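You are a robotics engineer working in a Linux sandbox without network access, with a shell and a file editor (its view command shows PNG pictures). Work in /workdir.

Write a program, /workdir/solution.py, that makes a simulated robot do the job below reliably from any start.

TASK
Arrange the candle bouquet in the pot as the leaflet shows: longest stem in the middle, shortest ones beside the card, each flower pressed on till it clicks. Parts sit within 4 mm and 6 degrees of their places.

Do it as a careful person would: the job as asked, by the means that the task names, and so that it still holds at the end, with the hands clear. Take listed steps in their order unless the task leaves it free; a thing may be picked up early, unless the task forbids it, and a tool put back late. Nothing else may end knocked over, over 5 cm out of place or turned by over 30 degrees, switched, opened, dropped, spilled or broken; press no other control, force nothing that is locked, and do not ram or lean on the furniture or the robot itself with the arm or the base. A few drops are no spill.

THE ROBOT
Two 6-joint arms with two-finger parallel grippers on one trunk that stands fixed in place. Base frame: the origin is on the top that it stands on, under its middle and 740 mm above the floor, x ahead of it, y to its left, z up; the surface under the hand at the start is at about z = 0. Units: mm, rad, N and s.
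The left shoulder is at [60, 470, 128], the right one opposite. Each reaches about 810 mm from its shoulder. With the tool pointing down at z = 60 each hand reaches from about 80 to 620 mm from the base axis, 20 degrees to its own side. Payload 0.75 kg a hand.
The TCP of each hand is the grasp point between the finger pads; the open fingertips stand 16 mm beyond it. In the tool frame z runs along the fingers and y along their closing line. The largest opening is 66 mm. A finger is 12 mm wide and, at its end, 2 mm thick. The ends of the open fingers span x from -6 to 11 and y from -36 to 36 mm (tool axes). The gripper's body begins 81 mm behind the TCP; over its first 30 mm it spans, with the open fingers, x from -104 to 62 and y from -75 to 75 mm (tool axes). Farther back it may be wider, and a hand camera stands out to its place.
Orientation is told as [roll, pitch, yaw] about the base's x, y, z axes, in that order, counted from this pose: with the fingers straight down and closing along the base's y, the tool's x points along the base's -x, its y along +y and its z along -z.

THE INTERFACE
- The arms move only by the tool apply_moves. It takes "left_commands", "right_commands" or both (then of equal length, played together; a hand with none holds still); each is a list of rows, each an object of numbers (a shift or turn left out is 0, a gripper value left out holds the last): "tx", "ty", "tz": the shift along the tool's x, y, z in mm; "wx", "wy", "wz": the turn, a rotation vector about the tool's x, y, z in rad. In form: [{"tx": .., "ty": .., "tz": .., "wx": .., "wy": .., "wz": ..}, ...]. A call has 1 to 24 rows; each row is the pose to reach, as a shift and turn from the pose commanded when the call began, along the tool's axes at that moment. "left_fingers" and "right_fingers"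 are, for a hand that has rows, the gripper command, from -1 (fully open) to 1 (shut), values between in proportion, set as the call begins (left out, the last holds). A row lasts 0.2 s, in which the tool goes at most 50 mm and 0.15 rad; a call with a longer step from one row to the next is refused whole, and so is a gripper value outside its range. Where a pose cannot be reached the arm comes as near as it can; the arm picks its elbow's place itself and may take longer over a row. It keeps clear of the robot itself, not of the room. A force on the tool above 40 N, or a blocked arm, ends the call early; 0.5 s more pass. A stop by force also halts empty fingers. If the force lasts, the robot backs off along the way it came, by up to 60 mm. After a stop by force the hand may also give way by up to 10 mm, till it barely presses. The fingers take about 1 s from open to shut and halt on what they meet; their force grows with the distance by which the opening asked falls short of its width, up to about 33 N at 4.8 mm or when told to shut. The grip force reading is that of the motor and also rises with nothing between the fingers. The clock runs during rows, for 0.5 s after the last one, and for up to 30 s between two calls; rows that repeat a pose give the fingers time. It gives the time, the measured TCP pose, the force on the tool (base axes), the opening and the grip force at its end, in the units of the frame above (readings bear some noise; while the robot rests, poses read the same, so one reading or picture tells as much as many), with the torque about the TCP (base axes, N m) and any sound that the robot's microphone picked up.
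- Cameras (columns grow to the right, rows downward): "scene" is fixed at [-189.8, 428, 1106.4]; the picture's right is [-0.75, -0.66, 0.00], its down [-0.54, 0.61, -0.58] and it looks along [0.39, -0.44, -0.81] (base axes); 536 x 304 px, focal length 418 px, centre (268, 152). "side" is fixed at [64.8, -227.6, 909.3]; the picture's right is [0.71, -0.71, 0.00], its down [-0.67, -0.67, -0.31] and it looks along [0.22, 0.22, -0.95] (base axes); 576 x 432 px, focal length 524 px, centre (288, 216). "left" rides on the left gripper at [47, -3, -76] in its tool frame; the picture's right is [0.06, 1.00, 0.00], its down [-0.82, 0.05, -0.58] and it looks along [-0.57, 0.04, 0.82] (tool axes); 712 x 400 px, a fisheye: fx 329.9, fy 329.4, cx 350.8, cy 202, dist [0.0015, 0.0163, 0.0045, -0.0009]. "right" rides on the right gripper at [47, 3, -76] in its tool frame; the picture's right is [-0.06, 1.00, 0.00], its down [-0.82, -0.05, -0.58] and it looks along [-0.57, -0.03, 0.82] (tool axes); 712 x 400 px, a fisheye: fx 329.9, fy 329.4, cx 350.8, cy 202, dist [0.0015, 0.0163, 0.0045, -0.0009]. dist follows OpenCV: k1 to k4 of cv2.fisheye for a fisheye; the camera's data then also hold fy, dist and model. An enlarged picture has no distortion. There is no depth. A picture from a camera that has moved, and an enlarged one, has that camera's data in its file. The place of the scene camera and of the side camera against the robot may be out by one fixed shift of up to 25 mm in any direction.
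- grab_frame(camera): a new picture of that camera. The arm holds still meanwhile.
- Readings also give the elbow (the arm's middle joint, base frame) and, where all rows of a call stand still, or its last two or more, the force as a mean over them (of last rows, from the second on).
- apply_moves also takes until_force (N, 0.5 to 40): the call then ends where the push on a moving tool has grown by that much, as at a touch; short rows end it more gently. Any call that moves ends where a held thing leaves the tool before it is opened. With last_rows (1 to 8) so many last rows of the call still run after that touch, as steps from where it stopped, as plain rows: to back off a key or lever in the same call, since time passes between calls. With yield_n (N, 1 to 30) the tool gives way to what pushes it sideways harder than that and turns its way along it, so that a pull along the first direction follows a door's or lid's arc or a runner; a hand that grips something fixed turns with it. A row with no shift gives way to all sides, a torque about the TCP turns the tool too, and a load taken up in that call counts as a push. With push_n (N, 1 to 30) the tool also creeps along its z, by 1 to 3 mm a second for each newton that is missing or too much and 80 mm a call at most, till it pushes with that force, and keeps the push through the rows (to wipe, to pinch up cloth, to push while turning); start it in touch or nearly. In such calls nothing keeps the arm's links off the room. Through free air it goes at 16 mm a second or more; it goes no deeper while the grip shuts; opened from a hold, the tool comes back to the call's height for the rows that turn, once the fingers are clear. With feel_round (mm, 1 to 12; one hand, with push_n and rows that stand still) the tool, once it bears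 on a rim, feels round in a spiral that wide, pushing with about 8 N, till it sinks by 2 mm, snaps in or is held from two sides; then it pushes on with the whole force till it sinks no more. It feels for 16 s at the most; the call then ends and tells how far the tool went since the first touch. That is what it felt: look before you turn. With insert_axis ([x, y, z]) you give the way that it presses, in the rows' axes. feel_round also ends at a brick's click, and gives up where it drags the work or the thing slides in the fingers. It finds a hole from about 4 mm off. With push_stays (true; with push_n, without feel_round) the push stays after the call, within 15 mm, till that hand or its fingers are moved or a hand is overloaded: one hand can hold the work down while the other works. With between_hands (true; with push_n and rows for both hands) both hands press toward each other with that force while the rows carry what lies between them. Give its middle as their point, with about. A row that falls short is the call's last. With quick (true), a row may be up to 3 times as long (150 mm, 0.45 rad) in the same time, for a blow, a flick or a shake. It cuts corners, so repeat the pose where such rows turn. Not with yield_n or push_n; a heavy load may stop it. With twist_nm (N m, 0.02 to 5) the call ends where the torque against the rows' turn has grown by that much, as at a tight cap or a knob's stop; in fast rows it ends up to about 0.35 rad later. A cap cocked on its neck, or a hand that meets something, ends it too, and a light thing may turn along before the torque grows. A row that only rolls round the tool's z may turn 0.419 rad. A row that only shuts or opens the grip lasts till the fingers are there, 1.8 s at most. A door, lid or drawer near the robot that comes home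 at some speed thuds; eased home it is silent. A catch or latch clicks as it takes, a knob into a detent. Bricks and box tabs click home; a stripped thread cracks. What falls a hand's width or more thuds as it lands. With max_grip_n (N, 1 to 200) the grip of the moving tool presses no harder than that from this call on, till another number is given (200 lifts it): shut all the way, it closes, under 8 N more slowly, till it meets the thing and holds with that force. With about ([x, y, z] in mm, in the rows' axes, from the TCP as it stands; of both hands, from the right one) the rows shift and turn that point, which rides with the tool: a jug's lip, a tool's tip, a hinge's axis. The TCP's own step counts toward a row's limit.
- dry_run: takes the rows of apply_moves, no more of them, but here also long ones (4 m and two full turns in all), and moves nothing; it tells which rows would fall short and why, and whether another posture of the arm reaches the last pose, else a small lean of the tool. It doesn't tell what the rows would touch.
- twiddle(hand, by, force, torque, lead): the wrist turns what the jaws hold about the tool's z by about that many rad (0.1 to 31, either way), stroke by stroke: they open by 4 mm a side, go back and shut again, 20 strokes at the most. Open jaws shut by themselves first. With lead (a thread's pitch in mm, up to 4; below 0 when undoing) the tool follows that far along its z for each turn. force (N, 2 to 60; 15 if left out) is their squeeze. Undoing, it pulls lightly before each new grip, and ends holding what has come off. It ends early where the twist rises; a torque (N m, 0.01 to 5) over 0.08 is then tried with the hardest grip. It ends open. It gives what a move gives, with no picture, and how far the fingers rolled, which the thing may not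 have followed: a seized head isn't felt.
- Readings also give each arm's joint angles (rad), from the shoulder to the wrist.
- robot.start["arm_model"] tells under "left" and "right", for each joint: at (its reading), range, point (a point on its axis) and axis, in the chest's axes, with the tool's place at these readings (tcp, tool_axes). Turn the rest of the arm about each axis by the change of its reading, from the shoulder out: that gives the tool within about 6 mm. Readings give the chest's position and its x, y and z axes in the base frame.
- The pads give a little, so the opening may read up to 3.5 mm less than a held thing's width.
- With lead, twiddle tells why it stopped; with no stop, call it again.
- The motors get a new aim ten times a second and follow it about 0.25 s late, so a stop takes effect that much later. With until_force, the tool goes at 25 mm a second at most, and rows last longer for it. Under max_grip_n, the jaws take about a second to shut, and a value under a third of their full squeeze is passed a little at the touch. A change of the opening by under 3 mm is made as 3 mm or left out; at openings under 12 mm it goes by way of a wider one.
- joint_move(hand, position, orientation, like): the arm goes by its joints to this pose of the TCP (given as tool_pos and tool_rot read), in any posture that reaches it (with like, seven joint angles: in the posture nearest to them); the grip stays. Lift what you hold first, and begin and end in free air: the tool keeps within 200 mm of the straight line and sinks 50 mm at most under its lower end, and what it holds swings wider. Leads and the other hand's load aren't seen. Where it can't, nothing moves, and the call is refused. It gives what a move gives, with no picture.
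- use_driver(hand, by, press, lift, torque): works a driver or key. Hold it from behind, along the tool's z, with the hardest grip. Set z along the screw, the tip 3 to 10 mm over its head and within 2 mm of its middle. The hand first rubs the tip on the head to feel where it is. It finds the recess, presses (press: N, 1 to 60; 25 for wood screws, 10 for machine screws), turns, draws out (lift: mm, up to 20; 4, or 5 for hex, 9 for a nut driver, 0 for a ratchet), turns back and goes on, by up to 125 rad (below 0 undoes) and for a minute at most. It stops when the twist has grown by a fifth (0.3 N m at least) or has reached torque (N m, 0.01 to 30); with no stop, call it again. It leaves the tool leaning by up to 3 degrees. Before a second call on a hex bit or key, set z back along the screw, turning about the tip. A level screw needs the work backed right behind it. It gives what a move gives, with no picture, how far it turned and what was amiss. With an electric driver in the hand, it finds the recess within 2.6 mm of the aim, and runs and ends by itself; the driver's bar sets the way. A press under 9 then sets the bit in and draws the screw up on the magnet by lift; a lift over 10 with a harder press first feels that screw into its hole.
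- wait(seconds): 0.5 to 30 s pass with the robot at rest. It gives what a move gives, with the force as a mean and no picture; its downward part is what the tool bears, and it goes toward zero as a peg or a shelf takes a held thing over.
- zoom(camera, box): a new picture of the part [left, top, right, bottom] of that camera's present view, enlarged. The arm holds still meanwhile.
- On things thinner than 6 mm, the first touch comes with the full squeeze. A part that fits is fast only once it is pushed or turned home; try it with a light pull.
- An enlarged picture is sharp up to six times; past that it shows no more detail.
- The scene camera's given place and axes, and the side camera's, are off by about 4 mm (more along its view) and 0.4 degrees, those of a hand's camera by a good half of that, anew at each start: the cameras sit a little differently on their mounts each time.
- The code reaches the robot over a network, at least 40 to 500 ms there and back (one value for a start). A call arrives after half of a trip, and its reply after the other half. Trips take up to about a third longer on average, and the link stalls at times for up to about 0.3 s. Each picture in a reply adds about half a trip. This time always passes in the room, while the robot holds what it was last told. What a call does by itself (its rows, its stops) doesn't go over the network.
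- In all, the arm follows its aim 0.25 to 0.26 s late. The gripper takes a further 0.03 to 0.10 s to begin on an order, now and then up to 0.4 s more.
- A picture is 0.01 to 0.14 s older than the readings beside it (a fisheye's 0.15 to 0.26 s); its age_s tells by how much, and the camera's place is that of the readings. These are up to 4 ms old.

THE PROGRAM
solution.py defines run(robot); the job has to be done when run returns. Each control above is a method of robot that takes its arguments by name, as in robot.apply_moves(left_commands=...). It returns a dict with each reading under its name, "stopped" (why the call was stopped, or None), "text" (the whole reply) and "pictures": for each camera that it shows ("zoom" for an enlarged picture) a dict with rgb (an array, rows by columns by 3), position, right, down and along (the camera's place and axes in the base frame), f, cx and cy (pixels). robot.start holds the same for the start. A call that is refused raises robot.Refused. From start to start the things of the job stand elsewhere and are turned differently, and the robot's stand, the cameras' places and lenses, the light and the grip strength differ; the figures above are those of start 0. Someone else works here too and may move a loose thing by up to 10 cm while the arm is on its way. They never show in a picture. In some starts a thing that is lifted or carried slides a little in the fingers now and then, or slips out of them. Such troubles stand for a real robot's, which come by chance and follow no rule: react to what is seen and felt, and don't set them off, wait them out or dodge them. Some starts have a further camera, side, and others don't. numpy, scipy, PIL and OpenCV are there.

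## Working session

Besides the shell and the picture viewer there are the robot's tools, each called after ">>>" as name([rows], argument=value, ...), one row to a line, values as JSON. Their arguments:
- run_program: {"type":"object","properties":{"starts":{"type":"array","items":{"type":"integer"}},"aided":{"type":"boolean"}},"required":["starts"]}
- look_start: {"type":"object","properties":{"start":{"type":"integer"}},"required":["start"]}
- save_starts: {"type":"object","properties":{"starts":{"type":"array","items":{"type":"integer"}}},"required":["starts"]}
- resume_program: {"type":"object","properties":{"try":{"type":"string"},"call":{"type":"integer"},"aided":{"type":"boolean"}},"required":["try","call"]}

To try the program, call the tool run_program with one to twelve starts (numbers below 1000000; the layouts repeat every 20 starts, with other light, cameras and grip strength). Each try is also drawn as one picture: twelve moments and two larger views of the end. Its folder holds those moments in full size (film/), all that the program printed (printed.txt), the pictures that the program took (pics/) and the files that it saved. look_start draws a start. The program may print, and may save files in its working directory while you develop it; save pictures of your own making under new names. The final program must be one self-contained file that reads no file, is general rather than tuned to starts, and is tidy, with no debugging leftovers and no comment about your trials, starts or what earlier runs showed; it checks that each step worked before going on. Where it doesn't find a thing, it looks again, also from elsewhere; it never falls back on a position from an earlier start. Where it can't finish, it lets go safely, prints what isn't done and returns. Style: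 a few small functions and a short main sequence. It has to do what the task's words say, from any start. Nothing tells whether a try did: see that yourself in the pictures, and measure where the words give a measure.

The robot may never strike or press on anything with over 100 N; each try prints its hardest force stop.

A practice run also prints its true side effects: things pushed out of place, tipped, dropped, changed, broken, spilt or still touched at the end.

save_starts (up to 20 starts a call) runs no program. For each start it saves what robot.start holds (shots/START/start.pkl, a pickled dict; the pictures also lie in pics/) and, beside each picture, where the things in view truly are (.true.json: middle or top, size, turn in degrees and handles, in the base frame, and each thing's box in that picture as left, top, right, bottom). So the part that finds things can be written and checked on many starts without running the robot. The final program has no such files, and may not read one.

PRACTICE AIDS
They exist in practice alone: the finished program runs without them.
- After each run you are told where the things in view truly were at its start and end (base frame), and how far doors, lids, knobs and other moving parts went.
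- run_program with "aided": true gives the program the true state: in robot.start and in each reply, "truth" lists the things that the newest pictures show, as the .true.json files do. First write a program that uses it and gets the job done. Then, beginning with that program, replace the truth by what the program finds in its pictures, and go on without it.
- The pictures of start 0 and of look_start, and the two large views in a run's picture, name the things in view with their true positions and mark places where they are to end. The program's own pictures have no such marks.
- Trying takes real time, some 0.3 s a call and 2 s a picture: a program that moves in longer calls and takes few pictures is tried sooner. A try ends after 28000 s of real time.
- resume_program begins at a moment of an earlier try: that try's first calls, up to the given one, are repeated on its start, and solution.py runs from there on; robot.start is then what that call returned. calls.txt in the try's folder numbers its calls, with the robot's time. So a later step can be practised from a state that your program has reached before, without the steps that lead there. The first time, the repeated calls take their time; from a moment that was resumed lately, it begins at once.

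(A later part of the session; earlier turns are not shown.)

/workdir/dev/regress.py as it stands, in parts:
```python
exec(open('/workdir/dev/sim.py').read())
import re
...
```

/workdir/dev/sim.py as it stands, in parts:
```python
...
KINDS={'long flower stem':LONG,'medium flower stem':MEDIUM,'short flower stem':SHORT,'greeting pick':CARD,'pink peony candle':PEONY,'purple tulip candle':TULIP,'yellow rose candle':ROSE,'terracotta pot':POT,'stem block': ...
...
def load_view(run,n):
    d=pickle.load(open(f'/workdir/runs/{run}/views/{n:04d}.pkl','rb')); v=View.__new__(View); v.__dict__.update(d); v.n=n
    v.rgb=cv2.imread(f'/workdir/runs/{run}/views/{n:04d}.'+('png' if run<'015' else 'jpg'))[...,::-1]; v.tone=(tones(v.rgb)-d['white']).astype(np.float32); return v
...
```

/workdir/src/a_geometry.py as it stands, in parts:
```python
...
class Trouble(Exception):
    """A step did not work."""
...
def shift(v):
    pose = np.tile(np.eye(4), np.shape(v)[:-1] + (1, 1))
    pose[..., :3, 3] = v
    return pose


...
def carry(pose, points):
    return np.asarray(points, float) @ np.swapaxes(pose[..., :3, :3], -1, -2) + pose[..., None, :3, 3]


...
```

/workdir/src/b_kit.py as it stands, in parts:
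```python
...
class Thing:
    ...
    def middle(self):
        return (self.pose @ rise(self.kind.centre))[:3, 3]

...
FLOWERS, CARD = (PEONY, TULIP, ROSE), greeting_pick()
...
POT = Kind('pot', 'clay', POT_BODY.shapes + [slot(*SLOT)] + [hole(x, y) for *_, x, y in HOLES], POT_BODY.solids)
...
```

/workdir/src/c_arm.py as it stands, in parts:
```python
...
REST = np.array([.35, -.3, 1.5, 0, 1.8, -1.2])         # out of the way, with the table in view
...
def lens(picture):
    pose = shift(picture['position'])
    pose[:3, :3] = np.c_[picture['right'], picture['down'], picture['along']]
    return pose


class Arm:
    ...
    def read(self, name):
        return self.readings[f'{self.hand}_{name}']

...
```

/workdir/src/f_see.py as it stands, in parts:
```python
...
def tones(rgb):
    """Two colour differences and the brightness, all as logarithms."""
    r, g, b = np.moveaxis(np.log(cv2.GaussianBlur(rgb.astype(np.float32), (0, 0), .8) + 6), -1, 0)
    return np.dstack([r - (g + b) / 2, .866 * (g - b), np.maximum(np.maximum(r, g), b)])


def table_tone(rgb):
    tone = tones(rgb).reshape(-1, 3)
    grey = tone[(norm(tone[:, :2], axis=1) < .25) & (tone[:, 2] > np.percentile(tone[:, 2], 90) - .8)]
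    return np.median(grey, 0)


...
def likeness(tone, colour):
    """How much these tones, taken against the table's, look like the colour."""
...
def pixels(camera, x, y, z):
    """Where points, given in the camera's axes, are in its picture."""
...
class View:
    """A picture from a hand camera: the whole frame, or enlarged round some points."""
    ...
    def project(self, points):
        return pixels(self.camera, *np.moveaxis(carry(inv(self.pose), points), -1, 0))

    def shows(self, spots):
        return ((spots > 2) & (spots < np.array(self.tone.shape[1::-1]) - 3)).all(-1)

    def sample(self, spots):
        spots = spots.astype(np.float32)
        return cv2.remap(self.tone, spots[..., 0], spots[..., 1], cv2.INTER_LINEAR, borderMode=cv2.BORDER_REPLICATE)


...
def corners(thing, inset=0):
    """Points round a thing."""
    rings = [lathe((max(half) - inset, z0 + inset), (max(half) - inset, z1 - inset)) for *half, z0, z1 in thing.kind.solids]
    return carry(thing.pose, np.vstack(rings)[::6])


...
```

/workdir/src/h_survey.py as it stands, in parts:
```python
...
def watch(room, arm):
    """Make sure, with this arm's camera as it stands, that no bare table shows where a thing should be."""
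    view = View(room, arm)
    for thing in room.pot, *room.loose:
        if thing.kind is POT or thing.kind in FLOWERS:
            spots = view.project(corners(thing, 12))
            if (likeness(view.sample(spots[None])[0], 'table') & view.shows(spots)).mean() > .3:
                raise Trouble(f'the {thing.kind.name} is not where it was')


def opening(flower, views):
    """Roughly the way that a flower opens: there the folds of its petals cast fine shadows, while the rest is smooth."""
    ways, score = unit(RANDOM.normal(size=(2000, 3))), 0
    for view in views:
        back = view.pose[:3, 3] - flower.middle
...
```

View /tmp/m.png

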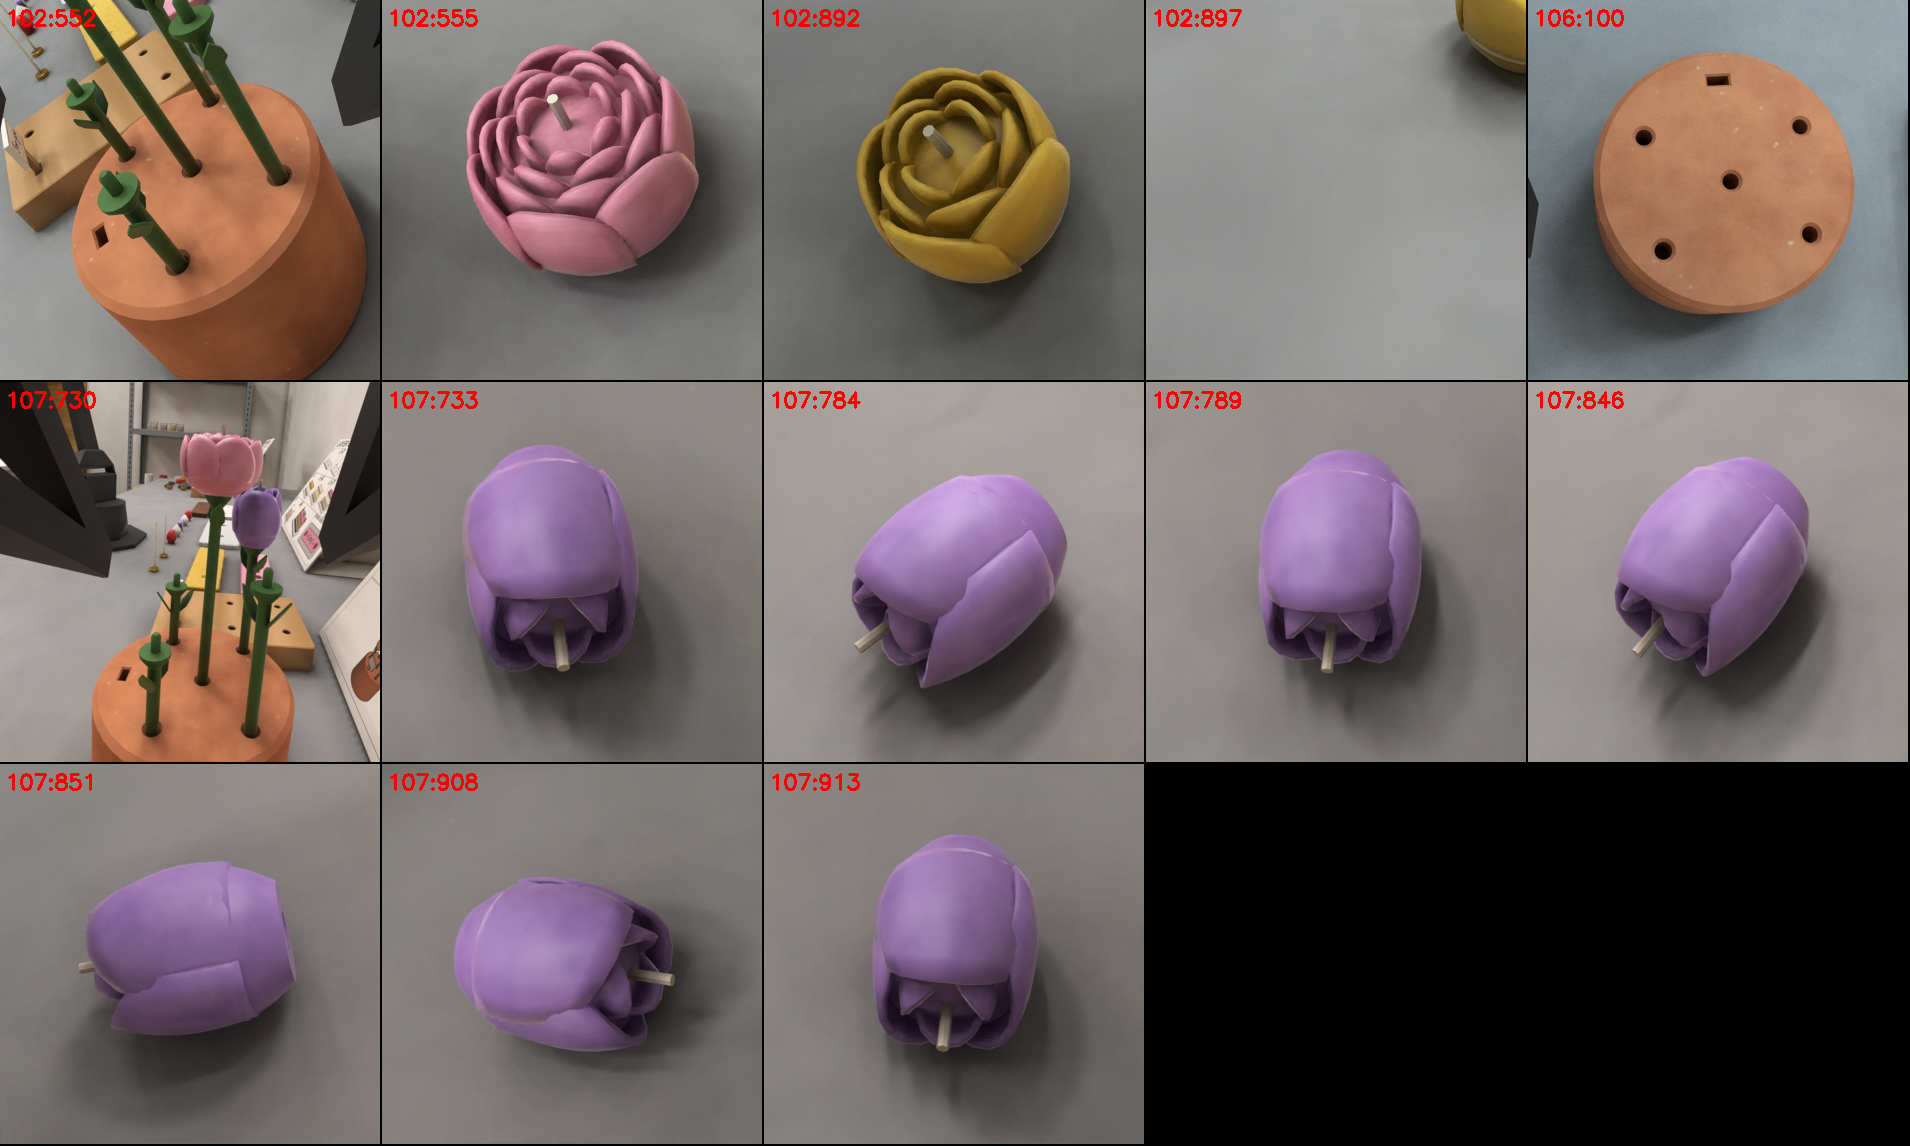

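```bash
cd /workdir && cat > /tmp/w5.py <<'EOF'
import sys,json
exec(open('/workdir/dev/sim.py').read())
ims=[]; masks=[]
for run,n,p in [('107',n,[373,-233,17]) for n in ('735','786','791','848','853','915')]+[('102','557',[340,-160,17])]:
    R=f'/workdir/runs/028_start{run}/pics/'; f=R+n+'_left.png'; im=cv2.imread(f); c=json.load(open(f[:-3]+'json'))
    white=table_tone(cv2.imread(sorted(glob.glob(R+'0[0-9][0-9]_left.png'))[1])[...,::-1]); m=likeness(tones(im[...,::-1])-white,'table')
    u,v=pixels(c,*carry(inv(lens(c)),[p]).T)[0].round().astype(int); cut=np.s_[max(v-45,0):v+45,u-45:u+45]
    a=cv2.resize(im[cut][::-1,::-1],(270,270),interpolation=cv2.INTER_NEAREST); cv2.putText(a,run+':'+n,(5,25),0,.7,(0,0,255),2); ims.append(a)
    masks.append(cv2.resize(np.dstack([m[cut][::-1,::-1]*255]*3).astype(np.uint8),(270,270),interpolation=cv2.INTER_NEAREST))
cv2.imwrite('/tmp/m.png',np.vstack([np.hstack(ims),np.hstack(masks)]))
EOF
python3 /tmp/w5.py
```

```text
[ WARN:0@0.418] global loadsave.cpp:275 findDecoder imread_('/workdir/runs/028_start107/pics/791_left.png'): can't open/read file: check file path/integrity
Traceback (most recent call last):
  File "/tmp/w5.py", line 5, in <module>
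    R=f'/workdir/runs/028_start{run}/pics/'; f=R+n+'_left.png'; im=cv2.imread(f); c=json.load(open(f[:-3]+'json'))
                                                                                              ~~~~^^^^^^^^^^^^^^^
FileNotFoundError: [Errno 2] No such file or directory: '/workdir/runs/028_start107/pics/791_left.json'
```

View /tmp/m.png

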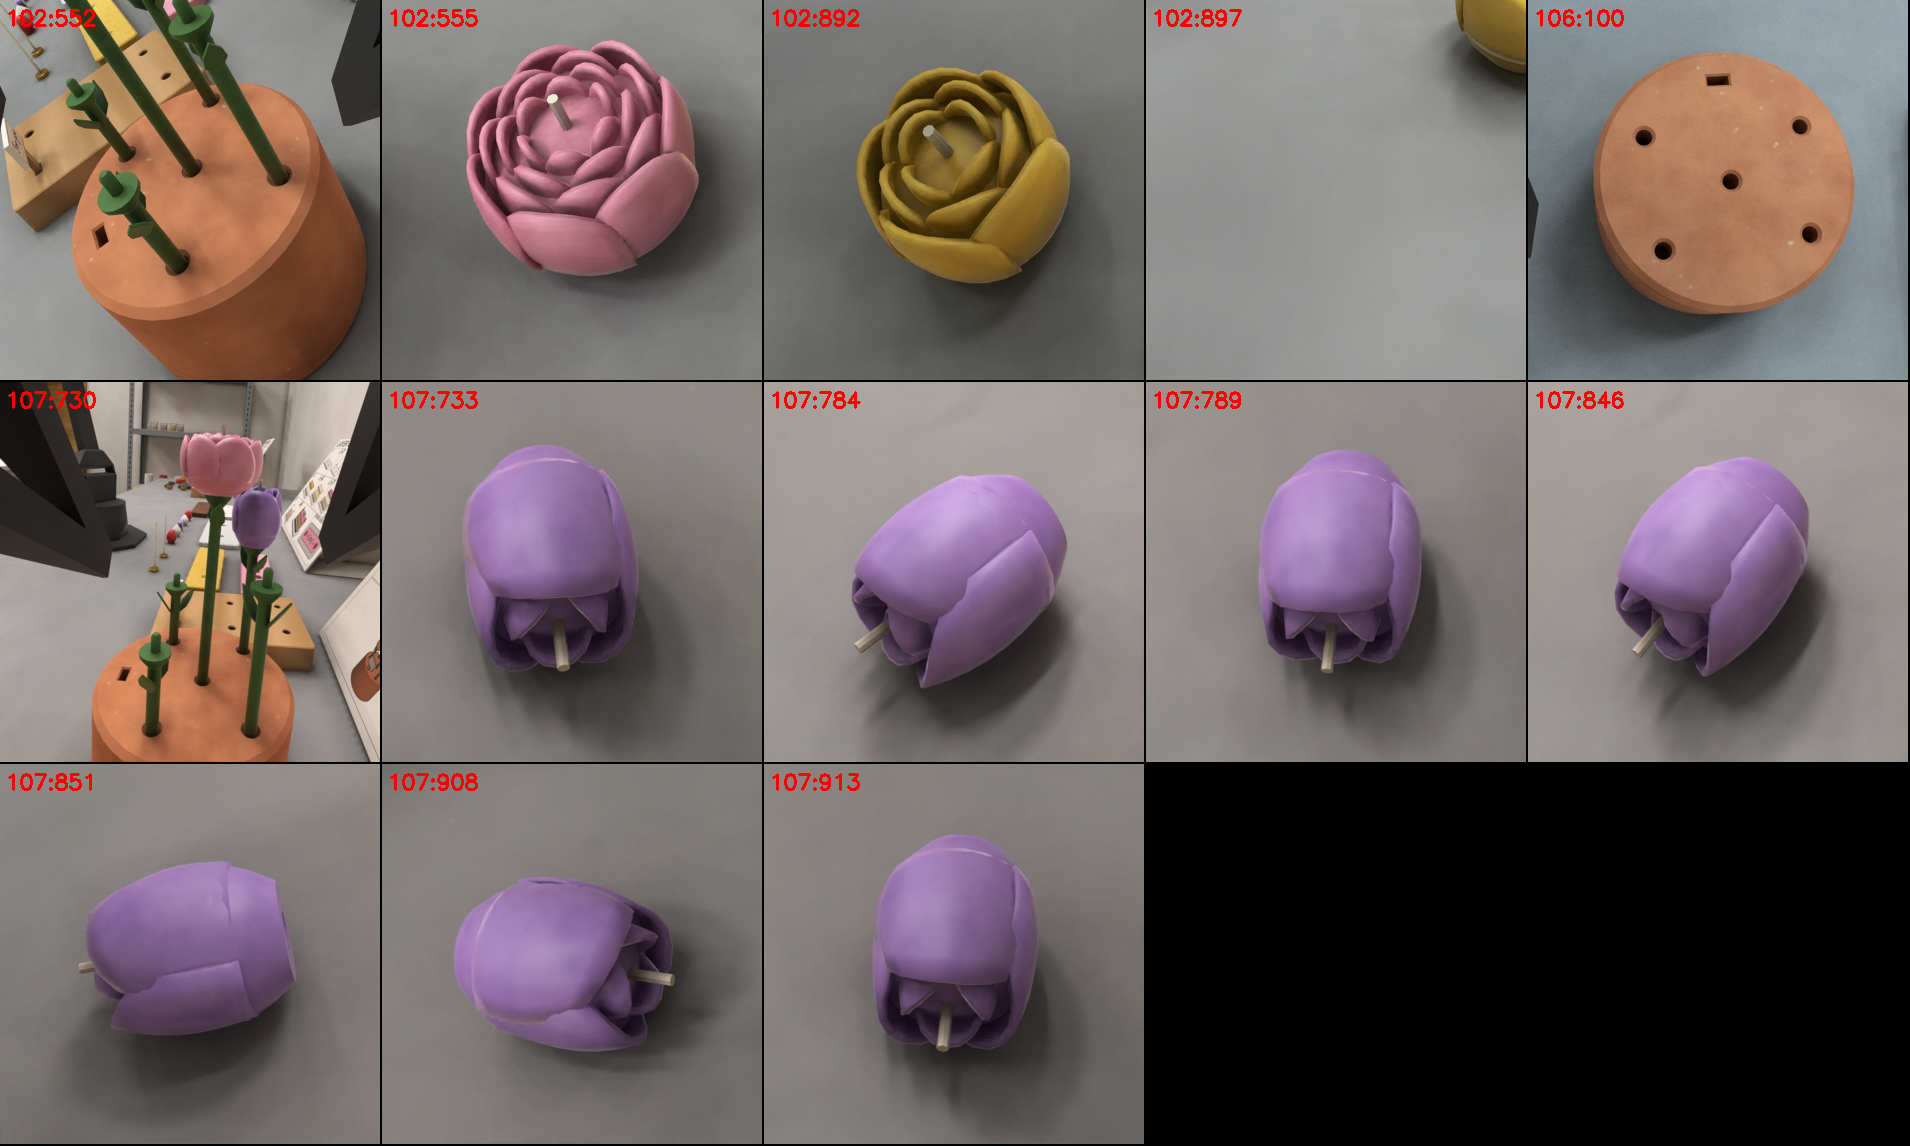

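```bash
cd /workdir && ls runs/028_start107/pics | grep png | sed 's/.png//' | awk -F_ '($1>775 && $1<800)||($1>840 && $1<860)||($1>900 && $1<925)||($1>960 && $1<990)' | tr '\n' ' '; sed -n '783,796p' runs/028_start107/calls.txt | tr '\n' ';'
```

```text
779_zoom 781_left 784_zoom 786_left 789_zoom 794_left 841_zoom 843_left 846_zoom 848_left 851_zoom 857_left 902_zoom 904_left 908_zoom 910_left 913_zoom 918_left 924_left 963_zoom 965_left 968_zoom 970_left 973_zoom 979_left 981_zoom 984_left 986_zoom 783 1076.0 s wait;784 1076.1 s grab_frame;785 1078.3 s joint_move;786 1079.4 s wait;787 1079.5 s zoom;788 1080.7 s wait;789 1080.8 s grab_frame;790 1082.8 s joint_move;791 1083.9 s wait;792 1084.0 s zoom;793 1087.3 s apply_moves;794 1090.0 s joint_move;795 1092.2 s joint_move;796 1093.4 s joint_move;
```

```bash
cd /workdir && cat > /tmp/w6.py <<'EOF'
import sys,json
exec(open('/workdir/dev/sim.py').read())
R='/workdir/runs/028_start107/pics/'
white=table_tone(cv2.imread(sorted(glob.glob(R+'0[0-9][0-9]_right.png'))[1])[...,::-1]); print(white.round(3).tolist())
A=[];B=[]
for n in '779','784','789','841','846','851':
    im=cv2.imread(R+n+'_zoom.png'); T=tones(im[...,::-1])-white; m=likeness(T,'purple'); c=json.load(open(R+n+'_zoom.json'))
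    print(n,'table',np.round(T[20,20],2).tolist(),np.round(T[-20,-20],2).tolist(),c['position'],c['along'],c['f'],im.shape)
    A.append(cv2.resize(im,(300,300))); B.append(cv2.resize(np.dstack([m*255]*3).astype(np.uint8),(300,300)))
cv2.imwrite('/tmp/m.png',np.vstack([np.hstack(A),np.hstack(B)]))
EOF
python3 /tmp/w6.py
```

```text
[0.05900000035762787, 0.028999999165534973, 5.275000095367432]
779 table [0.0, 0.0, -0.5699999928474426] [-0.0, -0.0, -0.28999999165534973] [332.7, -272.9, 174.9] [0.401, 0.4625, -0.7908] 1439.6 (712, 712, 3)
784 table [-0.009999999776482582, -0.009999999776482582, -0.28999999165534973] [-0.009999999776482582, -0.0, -0.11999999731779099] [456.9, -296.5, 141.3] [-0.5553, 0.5922, -0.5839] 1510.6 (712, 712, 3)
789 table [-0.009999999776482582, -0.0, -0.4000000059604645] [-0.009999999776482582, -0.009999999776482582, -0.20000000298023224] [381.6, -314.5, 162.5] [0.0331, 0.6955, -0.7178] 1478.4 (712, 712, 3)
841 table [0.0, 0.009999999776482582, -0.550000011920929] [-0.009999999776482582, -0.009999999776482582, -0.20999999344348907] [335.6, -284.5, 172.6] [0.3441, 0.5635, -0.751] 1452.7 (712, 712, 3)
846 table [-0.009999999776482582, -0.009999999776482582, -0.20999999344348907] [-0.009999999776482582, -0.0, -0.10999999940395355] [448.6, -304.6, 147.3] [-0.4456, 0.672, -0.5915] 1478.4 (712, 712, 3)
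851 table [-0.0, -0.009999999776482582, -0.38999998569488525] [-0.019999999552965164, -0.009999999776482582, -0.28999999165534973] [457.7, -214.5, 163.0] [-0.6861, 0.0706, -0.724] 1471.5 (712, 712, 3)
```

View /tmp/m.png

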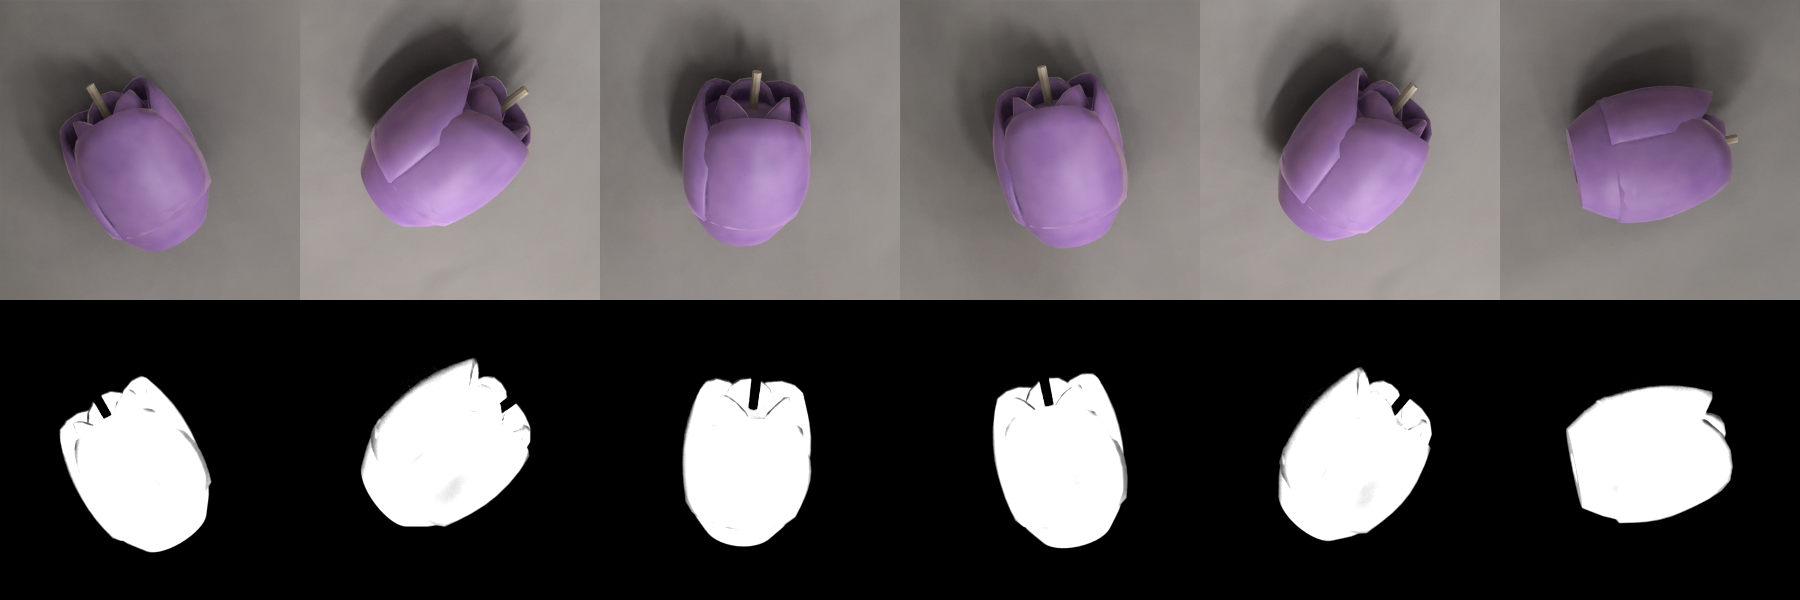

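```bash
cd /workdir && sed -i "s/('735','786','791','848','853','915')/('735','786','794','857','918','979')/" /tmp/w5.py && python3 /tmp/w5.py
```

```text
(no output)
```

View /tmp/m.png

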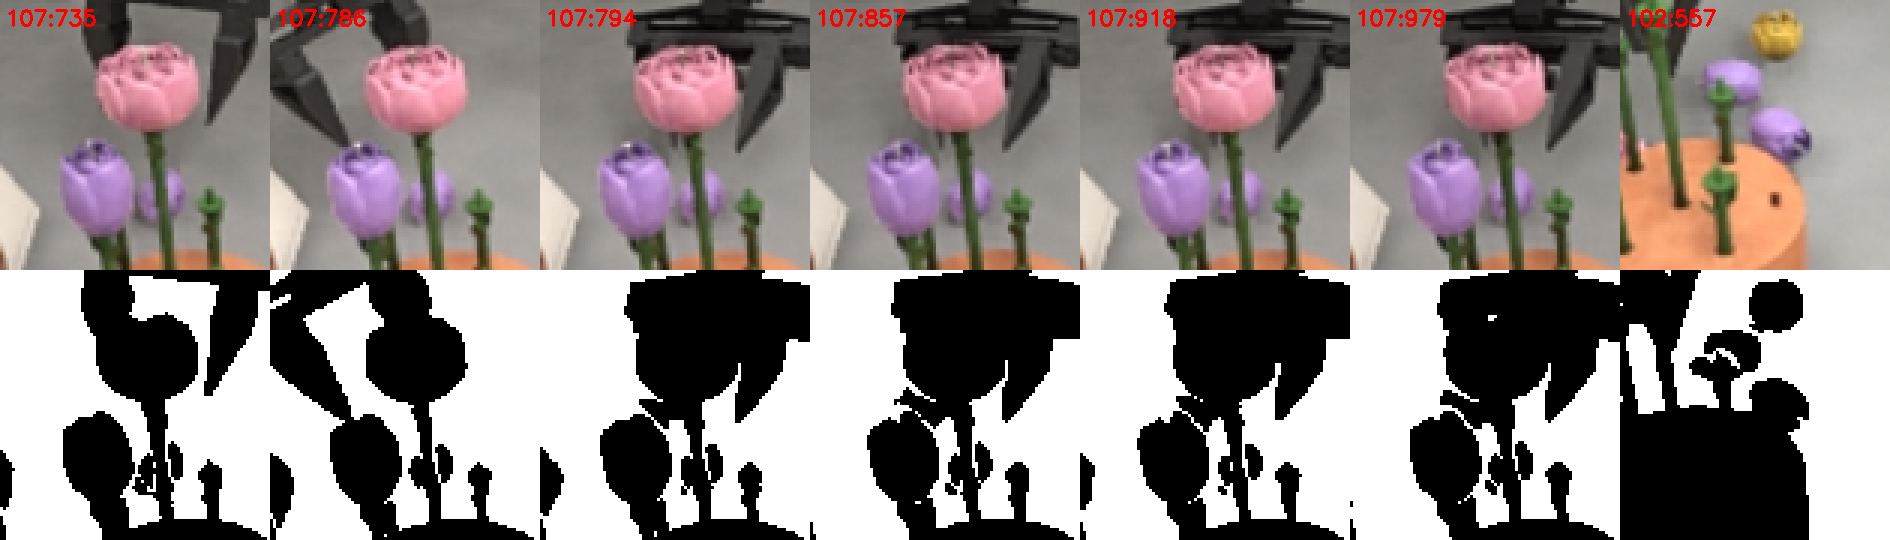

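```bash
cd /workdir && cat > dev/watchtest.py <<'EOF'
exec(open('/workdir/dev/sim.py').read())
NAMES={k.name:k for k in KINDS.values()}; R=np.random.default_rng(1)
def masks(v,white):
    t=likeness(v.tone,'table'); ok=v.tone[...,2]+white[2]<np.log(256)
    return [t,t&ok,ndimage.binary_erosion(t&ok),ndimage.binary_erosion(t&ok,iterations=2)]
def shares(v,M,thing):
    s=v.project(corners(thing,12)); u,w=s[v.shows(s)].round().astype(int).T
    return [m[w,u].sum()/len(s) for m in M]
rows=[]
for run in sorted(glob.glob('/workdir/runs/02[3-7]_*')+glob.glob('/workdir/runs/029_*')):
    for f in sorted(glob.glob(run+'/views/*.pkl')):
        d=pickle.load(open(f,'rb')); S=d['state']
        if d['camera'].get('model')!='fisheye' or abs(d['q']-REST).max()>.1 or not S['loose']: continue
        v=load_view(run.split('/')[-1],int(f[-8:-4])); M=masks(v,d['white'])
        for t in [Thing(POT,S['pot'])]+[Thing(NAMES[n],p) for n,p in S['loose'] if NAMES[n] in FLOWERS]:
            T=[x for x in d['truth'] if KINDS.get(x['name']) is t.kind]; off=min([norm(np.array(x['centre'][:2])-t.middle[:2]) for x in T],default=-1)
            a=R.uniform(0,7); moved=Thing(t.kind,shift(R.uniform(50,100)*np.array([np.cos(a),np.sin(a),0]))@t.pose)
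            rows.append((run[-11:],v.n,t.kind.name,off,shares(v,M,t),shares(v,M,moved)))
pickle.dump(rows,open('/tmp/watch.pkl','wb'))
np.set_printoptions(precision=2)
for name in 'pot','peony','tulip','rose':
    still=np.array([r[4] for r in rows if r[2]==name and 0<=r[3]<14]); mv=np.array([r[5] for r in rows if r[2]==name and 0<=r[3]<14])
    print(name,len(still),'still max',still.max(0),'99%',np.percentile(still,99,axis=0)); 
    for th in .2,.3,.5: print('    shifted, share caught at',th,(mv>th).mean(0))
print([(r[0],r[1],r[2],int(r[3]),np.round(r[4],2).tolist()) for r in rows if r[3]>=14 and r[4][0]>.25][:20])
EOF
time python3 dev/watchtest.py
```

```text
pot 1871 still max [0.08 0.08 0.08 0.  ] 99% [0. 0. 0. 0.]
    shifted, share caught at 0.2 [0.85 0.85 0.81 0.78]
    shifted, share caught at 0.3 [0.76 0.76 0.72 0.68]
    shifted, share caught at 0.5 [0.23 0.23 0.18 0.15]
peony 914 still max [0. 0. 0. 0.] 99% [0. 0. 0. 0.]
    shifted, share caught at 0.2 [0.85 0.85 0.83 0.8 ]
    shifted, share caught at 0.3 [0.83 0.83 0.81 0.77]
    shifted, share caught at 0.5 [0.77 0.77 0.74 0.7 ]
tulip 2378 still max [0.46 0.46 0.25 0.25] 99% [0.29 0.25 0.25 0.25]
    shifted, share caught at 0.2 [0.73 0.73 0.71 0.69]
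    shifted, share caught at 0.3 [0.71 0.71 0.69 0.66]
    shifted, share caught at 0.5 [0.66 0.66 0.63 0.61]
rose 2978 still max [0.08 0.08 0.   0.  ] 99% [0. 0. 0. 0.]
    shifted, share caught at 0.2 [0.59 0.59 0.57 0.55]
    shifted, share caught at 0.3 [0.57 0.57 0.55 0.53]
    shifted, share caught at 0.5 [0.54 0.54 0.52 0.51]
[('023_start33', 674, 'tulip', 103, [1.0, 1.0, 1.0, 1.0]), ('023_start39', 506, 'peony', 81, [1.0, 1.0, 1.0, 1.0]), ('025_start61', 746, 'rose', 56, [1.0, 1.0, 1.0, 1.0]), ('025_start74', 494, 'peony', 57, [0.92, 0.92, 0.83, 0.79]), ('027_start81', 704, 'peony', 29, [0.88, 0.88, 0.79, 0.67]), ('027_start94', 862, 'tulip', 64, [0.62, 0.62, 0.5, 0.38]), ('027_start97', 1094, 'rose', 93, [0.42, 0.42, 0.17, 0.0])]
real	0m31.840s
user	0m28.168s
sys	0m1.385s
```

```bash
cd /workdir && python3 - <<'EOF'
def sub(f,a,b):
    s=open(f).read(); assert s.count(a)==1,(f,a,s.count(a)); open(f,'w').write(s.replace(a,b))
sub('src/h_survey.py','''    """Make sure, with this arm's camera as it stands, that no bare table shows where a thing should be."""
    view = View(room, arm)
    for thing in room.pot, *room.loose:
        if thing.kind is POT or thing.kind in FLOWERS:
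            spots = view.project(corners(thing, 12))
            if (likeness(view.sample(spots[None])[0], 'table') & view.shows(spots)).mean() > .3:
                raise Trouble(f'the {thing.kind.name} is not where it was')
''','''    """Make sure, with this arm's camera as it stands, that no bare table shows where a thing should be.

    Glare and the blur between two colours look grey too, so each fresh survey calls for stronger evidence.
    """
    view = View(room, arm)
    glare = view.tone[..., 2] + arm.white[2] > np.log(256)
    bare = ndimage.binary_erosion(likeness(view.tone, 'table') & ~glare)
    for thing, limit in [(room.pot, .25)] + [(part, .5) for part in room.loose if part.kind in FLOWERS]:
        spots = view.project(corners(thing, 12))
        u, v = spots[view.shows(spots)].round().astype(int).T
        if bare[v, u].sum() / len(spots) > limit + .1 * room.setbacks:
            raise Trouble(f'the {thing.kind.name} is not where it was')
''')
EOF
cat > /tmp/w7.py <<'EOF'
exec(open('/workdir/dev/sim.py').read())
out=[]
for run,n,h,pts in [('104','538','right',[(256,133),(294,194)]),('107','794','left',None),('102','557','left',None)]:
    R=f'/workdir/runs/028_start{run}/pics/'; rgb=cv2.imread(R+f'{n}_{h}.png')[...,::-1]; white=table_tone(cv2.imread(sorted(glob.glob(R+f'0[0-9][0-9]_{h}.png'))[1])[...,::-1]); T=tones(rgb)-white
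    bare=ndimage.binary_erosion(likeness(T,'table')&~(T[...,2]+white[2]>np.log(256))); im=rgb.copy(); im[bare]=(0,200,200)
    out.append(cv2.resize(im[::-1,::-1,::-1][20:220,220:460],None,fx=2.5,fy=2.5,interpolation=cv2.INTER_NEAREST))
cv2.imwrite('/tmp/m.png',np.hstack(out))
EOF
python3 /tmp/w7.py
```

```text
(no output)
```

View /tmp/m.png

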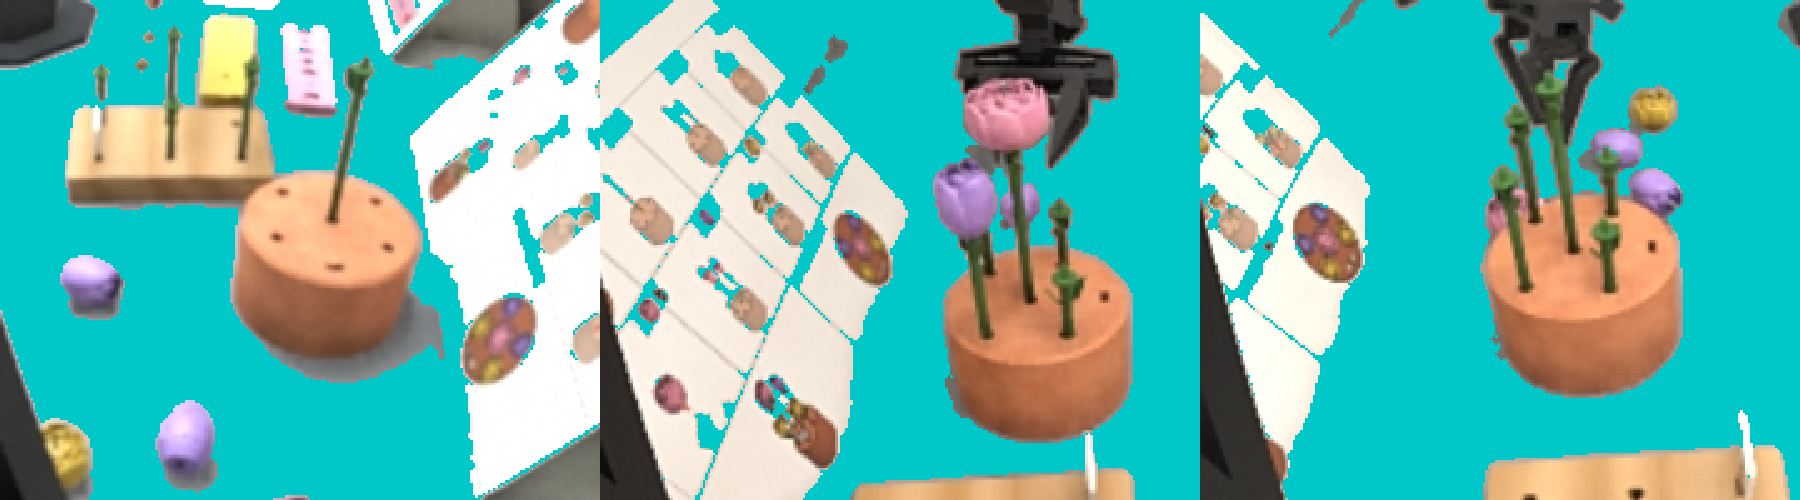

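>>> save_starts(starts=[200,201,202,203,204,205,206,207,208,209,210,211,212,213,214,215,216,217,218,219])

```text
shots/200: start.pkl, pics/000_scene.true.json, pics/000_right.true.json, pics/000_left.true.json, pics/000_side.true.json
shots/201: start.pkl, pics/000_scene.true.json, pics/000_right.true.json, pics/000_left.true.json, pics/000_side.true.json
shots/202: start.pkl, pics/000_scene.true.json, pics/000_right.true.json, pics/000_left.true.json, pics/000_side.true.json
shots/203: start.pkl, pics/000_scene.true.json, pics/000_right.true.json, pics/000_left.true.json, pics/000_side.true.json
shots/204: start.pkl, pics/000_scene.true.json, pics/000_right.true.json, pics/000_left.true.json, pics/000_side.true.json
shots/205: start.pkl, pics/000_scene.true.json, pics/000_right.true.json, pics/000_left.true.json, pics/000_side.true.json
shots/206: start.pkl, pics/000_scene.true.json, pics/000_right.true.json, pics/000_left.true.json, pics/000_side.true.json
shots/207: start.pkl, pics/000_scene.true.json, pics/000_right.true.json, pics/000_left.true.json, pics/000_side.true.json
shots/208: start.pkl, pics/000_scene.true.json, pics/000_right.true.json, pics/000_left.true.json, pics/000_side.true.json
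shots/209: start.pkl, pics/000_scene.true.json, pics/000_right.true.json, pics/000_left.true.json, pics/000_side.true.json
shots/210: start.pkl, pics/000_scene.true.json, pics/000_right.true.json, pics/000_left.true.json, pics/000_side.true.json
shots/211: start.pkl, pics/000_scene.true.json, pics/000_right.true.json, pics/000_left.true.json, pics/000_side.true.json
shots/212: start.pkl, pics/000_scene.true.json, pics/000_right.true.json, pics/000_left.true.json, pics/000_side.true.json
shots/213: start.pkl, pics/000_scene.true.json, pics/000_right.true.json, pics/000_left.true.json, pics/000_side.true.json
shots/214: start.pkl, pics/000_scene.true.json, pics/000_right.true.json, pics/000_left.true.json, pics/000_side.true.json
shots/215: start.pkl, pics/000_scene.true.json, pics/000_right.true.json, pics/000_left.true.json, pics/000_side.true.json
shots/216: start.pkl, pics/000_scene.true.json, pics/000_right.true.json, pics/000_left.true.json, pics/000_side.true.json
shots/217: start.pkl, pics/000_scene.true.json, pics/000_right.true.json, pics/000_left.true.json, pics/000_side.true.json
shots/218: start.pkl, pics/000_scene.true.json, pics/000_right.true.json, pics/000_left.true.json, pics/000_side.true.json
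shots/219: start.pkl, pics/000_scene.true.json, pics/000_right.true.json, pics/000_left.true.json, pics/000_side.true.json
```

>>> save_starts(starts=[220,221,222,223,224,225,226,227,228,229,230,231,232,233,234,235,236,237,238,239])

```text
shots/220: start.pkl, pics/000_scene.true.json, pics/000_right.true.json, pics/000_left.true.json, pics/000_side.true.json
shots/221: start.pkl, pics/000_scene.true.json, pics/000_right.true.json, pics/000_left.true.json, pics/000_side.true.json
shots/222: start.pkl, pics/000_scene.true.json, pics/000_right.true.json, pics/000_left.true.json, pics/000_side.true.json
shots/223: start.pkl, pics/000_scene.true.json, pics/000_right.true.json, pics/000_left.true.json, pics/000_side.true.json
shots/224: start.pkl, pics/000_scene.true.json, pics/000_right.true.json, pics/000_left.true.json, pics/000_side.true.json
shots/225: start.pkl, pics/000_scene.true.json, pics/000_right.true.json, pics/000_left.true.json, pics/000_side.true.json
shots/226: start.pkl, pics/000_scene.true.json, pics/000_right.true.json, pics/000_left.true.json, pics/000_side.true.json
shots/227: start.pkl, pics/000_scene.true.json, pics/000_right.true.json, pics/000_left.true.json, pics/000_side.true.json
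shots/228: start.pkl, pics/000_scene.true.json, pics/000_right.true.json, pics/000_left.true.json, pics/000_side.true.json
shots/229: start.pkl, pics/000_scene.true.json, pics/000_right.true.json, pics/000_left.true.json, pics/000_side.true.json
shots/230: start.pkl, pics/000_scene.true.json, pics/000_right.true.json, pics/000_left.true.json, pics/000_side.true.json
shots/231: start.pkl, pics/000_scene.true.json, pics/000_right.true.json, pics/000_left.true.json, pics/000_side.true.json
shots/232: start.pkl, pics/000_scene.true.json, pics/000_right.true.json, pics/000_left.true.json, pics/000_side.true.json
shots/233: start.pkl, pics/000_scene.true.json, pics/000_right.true.json, pics/000_left.true.json, pics/000_side.true.json
shots/234: start.pkl, pics/000_scene.true.json, pics/000_right.true.json, pics/000_left.true.json, pics/000_side.true.json
shots/235: start.pkl, pics/000_scene.true.json, pics/000_right.true.json, pics/000_left.true.json, pics/000_side.true.json
shots/236: start.pkl, pics/000_scene.true.json, pics/000_right.true.json, pics/000_left.true.json, pics/000_side.true.json
shots/237: start.pkl, pics/000_scene.true.json, pics/000_right.true.json, pics/000_left.true.json, pics/000_side.true.json
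shots/238: start.pkl, pics/000_scene.true.json, pics/000_right.true.json, pics/000_left.true.json, pics/000_side.true.json
shots/239: start.pkl, pics/000_scene.true.json, pics/000_right.true.json, pics/000_left.true.json, pics/000_side.true.json
```

>>> save_starts(starts=[240,241,242,243,244,245,246,247,248,249,250,251,252,253,254,255,256,257,258,259])

```text
shots/240: start.pkl, pics/000_scene.true.json, pics/000_right.true.json, pics/000_left.true.json, pics/000_side.true.json
shots/241: start.pkl, pics/000_scene.true.json, pics/000_right.true.json, pics/000_left.true.json, pics/000_side.true.json
shots/242: start.pkl, pics/000_scene.true.json, pics/000_right.true.json, pics/000_left.true.json, pics/000_side.true.json
shots/243: start.pkl, pics/000_scene.true.json, pics/000_right.true.json, pics/000_left.true.json, pics/000_side.true.json
shots/244: start.pkl, pics/000_scene.true.json, pics/000_right.true.json, pics/000_left.true.json, pics/000_side.true.json
shots/245: start.pkl, pics/000_scene.true.json, pics/000_right.true.json, pics/000_left.true.json, pics/000_side.true.json
shots/246: start.pkl, pics/000_scene.true.json, pics/000_right.true.json, pics/000_left.true.json, pics/000_side.true.json
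shots/247: start.pkl, pics/000_scene.true.json, pics/000_right.true.json, pics/000_left.true.json, pics/000_side.true.json
shots/248: start.pkl, pics/000_scene.true.json, pics/000_right.true.json, pics/000_left.true.json, pics/000_side.true.json
shots/249: start.pkl, pics/000_scene.true.json, pics/000_right.true.json, pics/000_left.true.json, pics/000_side.true.json
shots/250: start.pkl, pics/000_scene.true.json, pics/000_right.true.json, pics/000_left.true.json, pics/000_side.true.json
shots/251: start.pkl, pics/000_scene.true.json, pics/000_right.true.json, pics/000_left.true.json, pics/000_side.true.json
shots/252: start.pkl, pics/000_scene.true.json, pics/000_right.true.json, pics/000_left.true.json, pics/000_side.true.json
shots/253: start.pkl, pics/000_scene.true.json, pics/000_right.true.json, pics/000_left.true.json, pics/000_side.true.json
shots/254: start.pkl, pics/000_scene.true.json, pics/000_right.true.json, pics/000_left.true.json, pics/000_side.true.json
shots/255: start.pkl, pics/000_scene.true.json, pics/000_right.true.json, pics/000_left.true.json, pics/000_side.true.json
shots/256: start.pkl, pics/000_scene.true.json, pics/000_right.true.json, pics/000_left.true.json, pics/000_side.true.json
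shots/257: start.pkl, pics/000_scene.true.json, pics/000_right.true.json, pics/000_left.true.json, pics/000_side.true.json
shots/258: start.pkl, pics/000_scene.true.json, pics/000_right.true.json, pics/000_left.true.json, pics/000_side.true.json
shots/259: start.pkl, pics/000_scene.true.json, pics/000_right.true.json, pics/000_left.true.json, pics/000_side.true.json
```

>>> save_starts(starts=[260,261,262,263,264,265,266,267,268,269,270,271,272,273,274,275,276,277,278,279])

```text
shots/260: start.pkl, pics/000_scene.true.json, pics/000_right.true.json, pics/000_left.true.json, pics/000_side.true.json
shots/261: start.pkl, pics/000_scene.true.json, pics/000_right.true.json, pics/000_left.true.json, pics/000_side.true.json
shots/262: start.pkl, pics/000_scene.true.json, pics/000_right.true.json, pics/000_left.true.json, pics/000_side.true.json
shots/263: start.pkl, pics/000_scene.true.json, pics/000_right.true.json, pics/000_left.true.json, pics/000_side.true.json
shots/264: start.pkl, pics/000_scene.true.json, pics/000_right.true.json, pics/000_left.true.json, pics/000_side.true.json
shots/265: start.pkl, pics/000_scene.true.json, pics/000_right.true.json, pics/000_left.true.json, pics/000_side.true.json
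shots/266: start.pkl, pics/000_scene.true.json, pics/000_right.true.json, pics/000_left.true.json, pics/000_side.true.json
shots/267: start.pkl, pics/000_scene.true.json, pics/000_right.true.json, pics/000_left.true.json, pics/000_side.true.json
shots/268: start.pkl, pics/000_scene.true.json, pics/000_right.true.json, pics/000_left.true.json, pics/000_side.true.json
shots/269: start.pkl, pics/000_scene.true.json, pics/000_right.true.json, pics/000_left.true.json, pics/000_side.true.json
shots/270: start.pkl, pics/000_scene.true.json, pics/000_right.true.json, pics/000_left.true.json, pics/000_side.true.json
shots/271: start.pkl, pics/000_scene.true.json, pics/000_right.true.json, pics/000_left.true.json, pics/000_side.true.json
shots/272: start.pkl, pics/000_scene.true.json, pics/000_right.true.json, pics/000_left.true.json, pics/000_side.true.json
shots/273: start.pkl, pics/000_scene.true.json, pics/000_right.true.json, pics/000_left.true.json, pics/000_side.true.json
shots/274: start.pkl, pics/000_scene.true.json, pics/000_right.true.json, pics/000_left.true.json, pics/000_side.true.json
shots/275: start.pkl, pics/000_scene.true.json, pics/000_right.true.json, pics/000_left.true.json, pics/000_side.true.json
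shots/276: start.pkl, pics/000_scene.true.json, pics/000_right.true.json, pics/000_left.true.json, pics/000_side.true.json
shots/277: start.pkl, pics/000_scene.true.json, pics/000_right.true.json, pics/000_left.true.json, pics/000_side.true.json
shots/278: start.pkl, pics/000_scene.true.json, pics/000_right.true.json, pics/000_left.true.json, pics/000_side.true.json
shots/279: start.pkl, pics/000_scene.true.json, pics/000_right.true.json, pics/000_left.true.json, pics/000_side.true.json
```

```bash
cd /workdir && cat > dev/extremes.py <<'EOF'
exec(open('/workdir/dev/sim.py').read())
import os
def stats(f):
    rgb=cv2.imread(f)[...,::-1]; w=table_tone(rgb); g=rgb.astype(np.float32).mean(2); t=likeness(tones(rgb)-w,'table'); t=ndimage.binary_erosion(t,iterations=4)
    noise=np.median(abs(g-cv2.GaussianBlur(g,(0,0),1.5))[t]); gm=np.hypot(*np.gradient(g)); g2=np.hypot(*np.gradient(cv2.GaussianBlur(g,(0,0),2))); e=g2>np.percentile(g2,99)
    return np.exp(w[2])-6,w[0],w[1],noise,gm[e].mean()/g2[e].mean(),(rgb.max(2)>=254).mean()*100
N=['level','red-cyan','green-blue','noise','sharp','clip%']
for title,items in [('saved',[(d.split('/')[-1],d) for d in glob.glob('/workdir/shots/2[0-9][0-9]')]),('run',[(d.split('start')[-1],d) for d in glob.glob('/workdir/runs/02[2-9]_*')])]:
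    S=[(n+h[0],stats(f'{d}/pics/000_{h}.png')) for n,d in items for h in('left','right')]; print(title,len(S))
    for i,name in enumerate(N):
        o=sorted(S,key=lambda s:s[1][i]); k=4 if title=='saved' else 2; print('  %-10s'%name,' '.join('%s:%.2f'%(n,v[i]) for n,v in o[:k]),'...',' '.join('%s:%.2f'%(n,v[i]) for n,v in o[-k:]))
EOF
python3 dev/extremes.py
```

```text
saved 160
  level      208l:113.33 243r:118.76 209r:120.76 207r:121.00 ... 248l:189.97 227l:190.03 214l:196.61 253l:199.21
  red-cyan   253r:-0.07 245r:-0.06 268r:-0.06 272r:-0.06 ... 264l:0.08 266l:0.11 233l:0.15 253l:0.21
  green-blue 241l:-0.05 263l:-0.03 278r:-0.02 253r:-0.02 ... 208r:0.05 229r:0.06 233l:0.07 253l:0.08
  noise      252r:0.38 214r:0.40 217r:0.42 212r:0.42 ... 202l:1.58 271l:1.59 277l:1.60 269l:1.62
  sharp      217r:1.55 278r:1.58 252r:1.58 228r:1.59 ... 244l:2.13 212l:2.13 208l:2.15 244r:2.18
  clip%      256r:0.00 251l:0.00 212r:0.00 277l:0.00 ... 268l:11.45 211l:12.10 227l:15.38 253l:21.64
run 82
  level      55r:115.98 54r:119.32 ... 107l:187.74 102l:212.40
  red-cyan   72r:-0.13 106r:-0.10 ... 77r:0.10 27r:0.10
  green-blue 72r:-0.03 106r:-0.03 ... 35r:0.05 27r:0.05
  noise      28r:0.43 31r:0.46 ... 92r:1.48 75l:1.49
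  sharp      49r:1.58 71r:1.59 ... 75l:2.14 28l:2.15
  clip%      52l:0.00 71r:0.00 ... 104r:14.64 102l:19.28
```

```bash
cd /workdir; python3 - <<'EOF'
import cv2,numpy as np
ims=[]
for a in '253l 233l 266l 227l 214l 211l 208l 243r 269l 217r 241l 229r'.split():
    im=cv2.imread(f"shots/{a[:3]}/pics/000_{'left' if a[3]=='l' else 'right'}.png")[::-1,::-1]; im=cv2.resize(im,(475,267),interpolation=cv2.INTER_AREA); cv2.putText(im,a,(5,25),0,.8,(0,0,255),2); ims.append(im)
cv2.imwrite('/tmp/m.png',np.vstack([np.hstack(ims[i:i+4]) for i in range(0,12,4)]))
EOF
```

```text
(no output)
```

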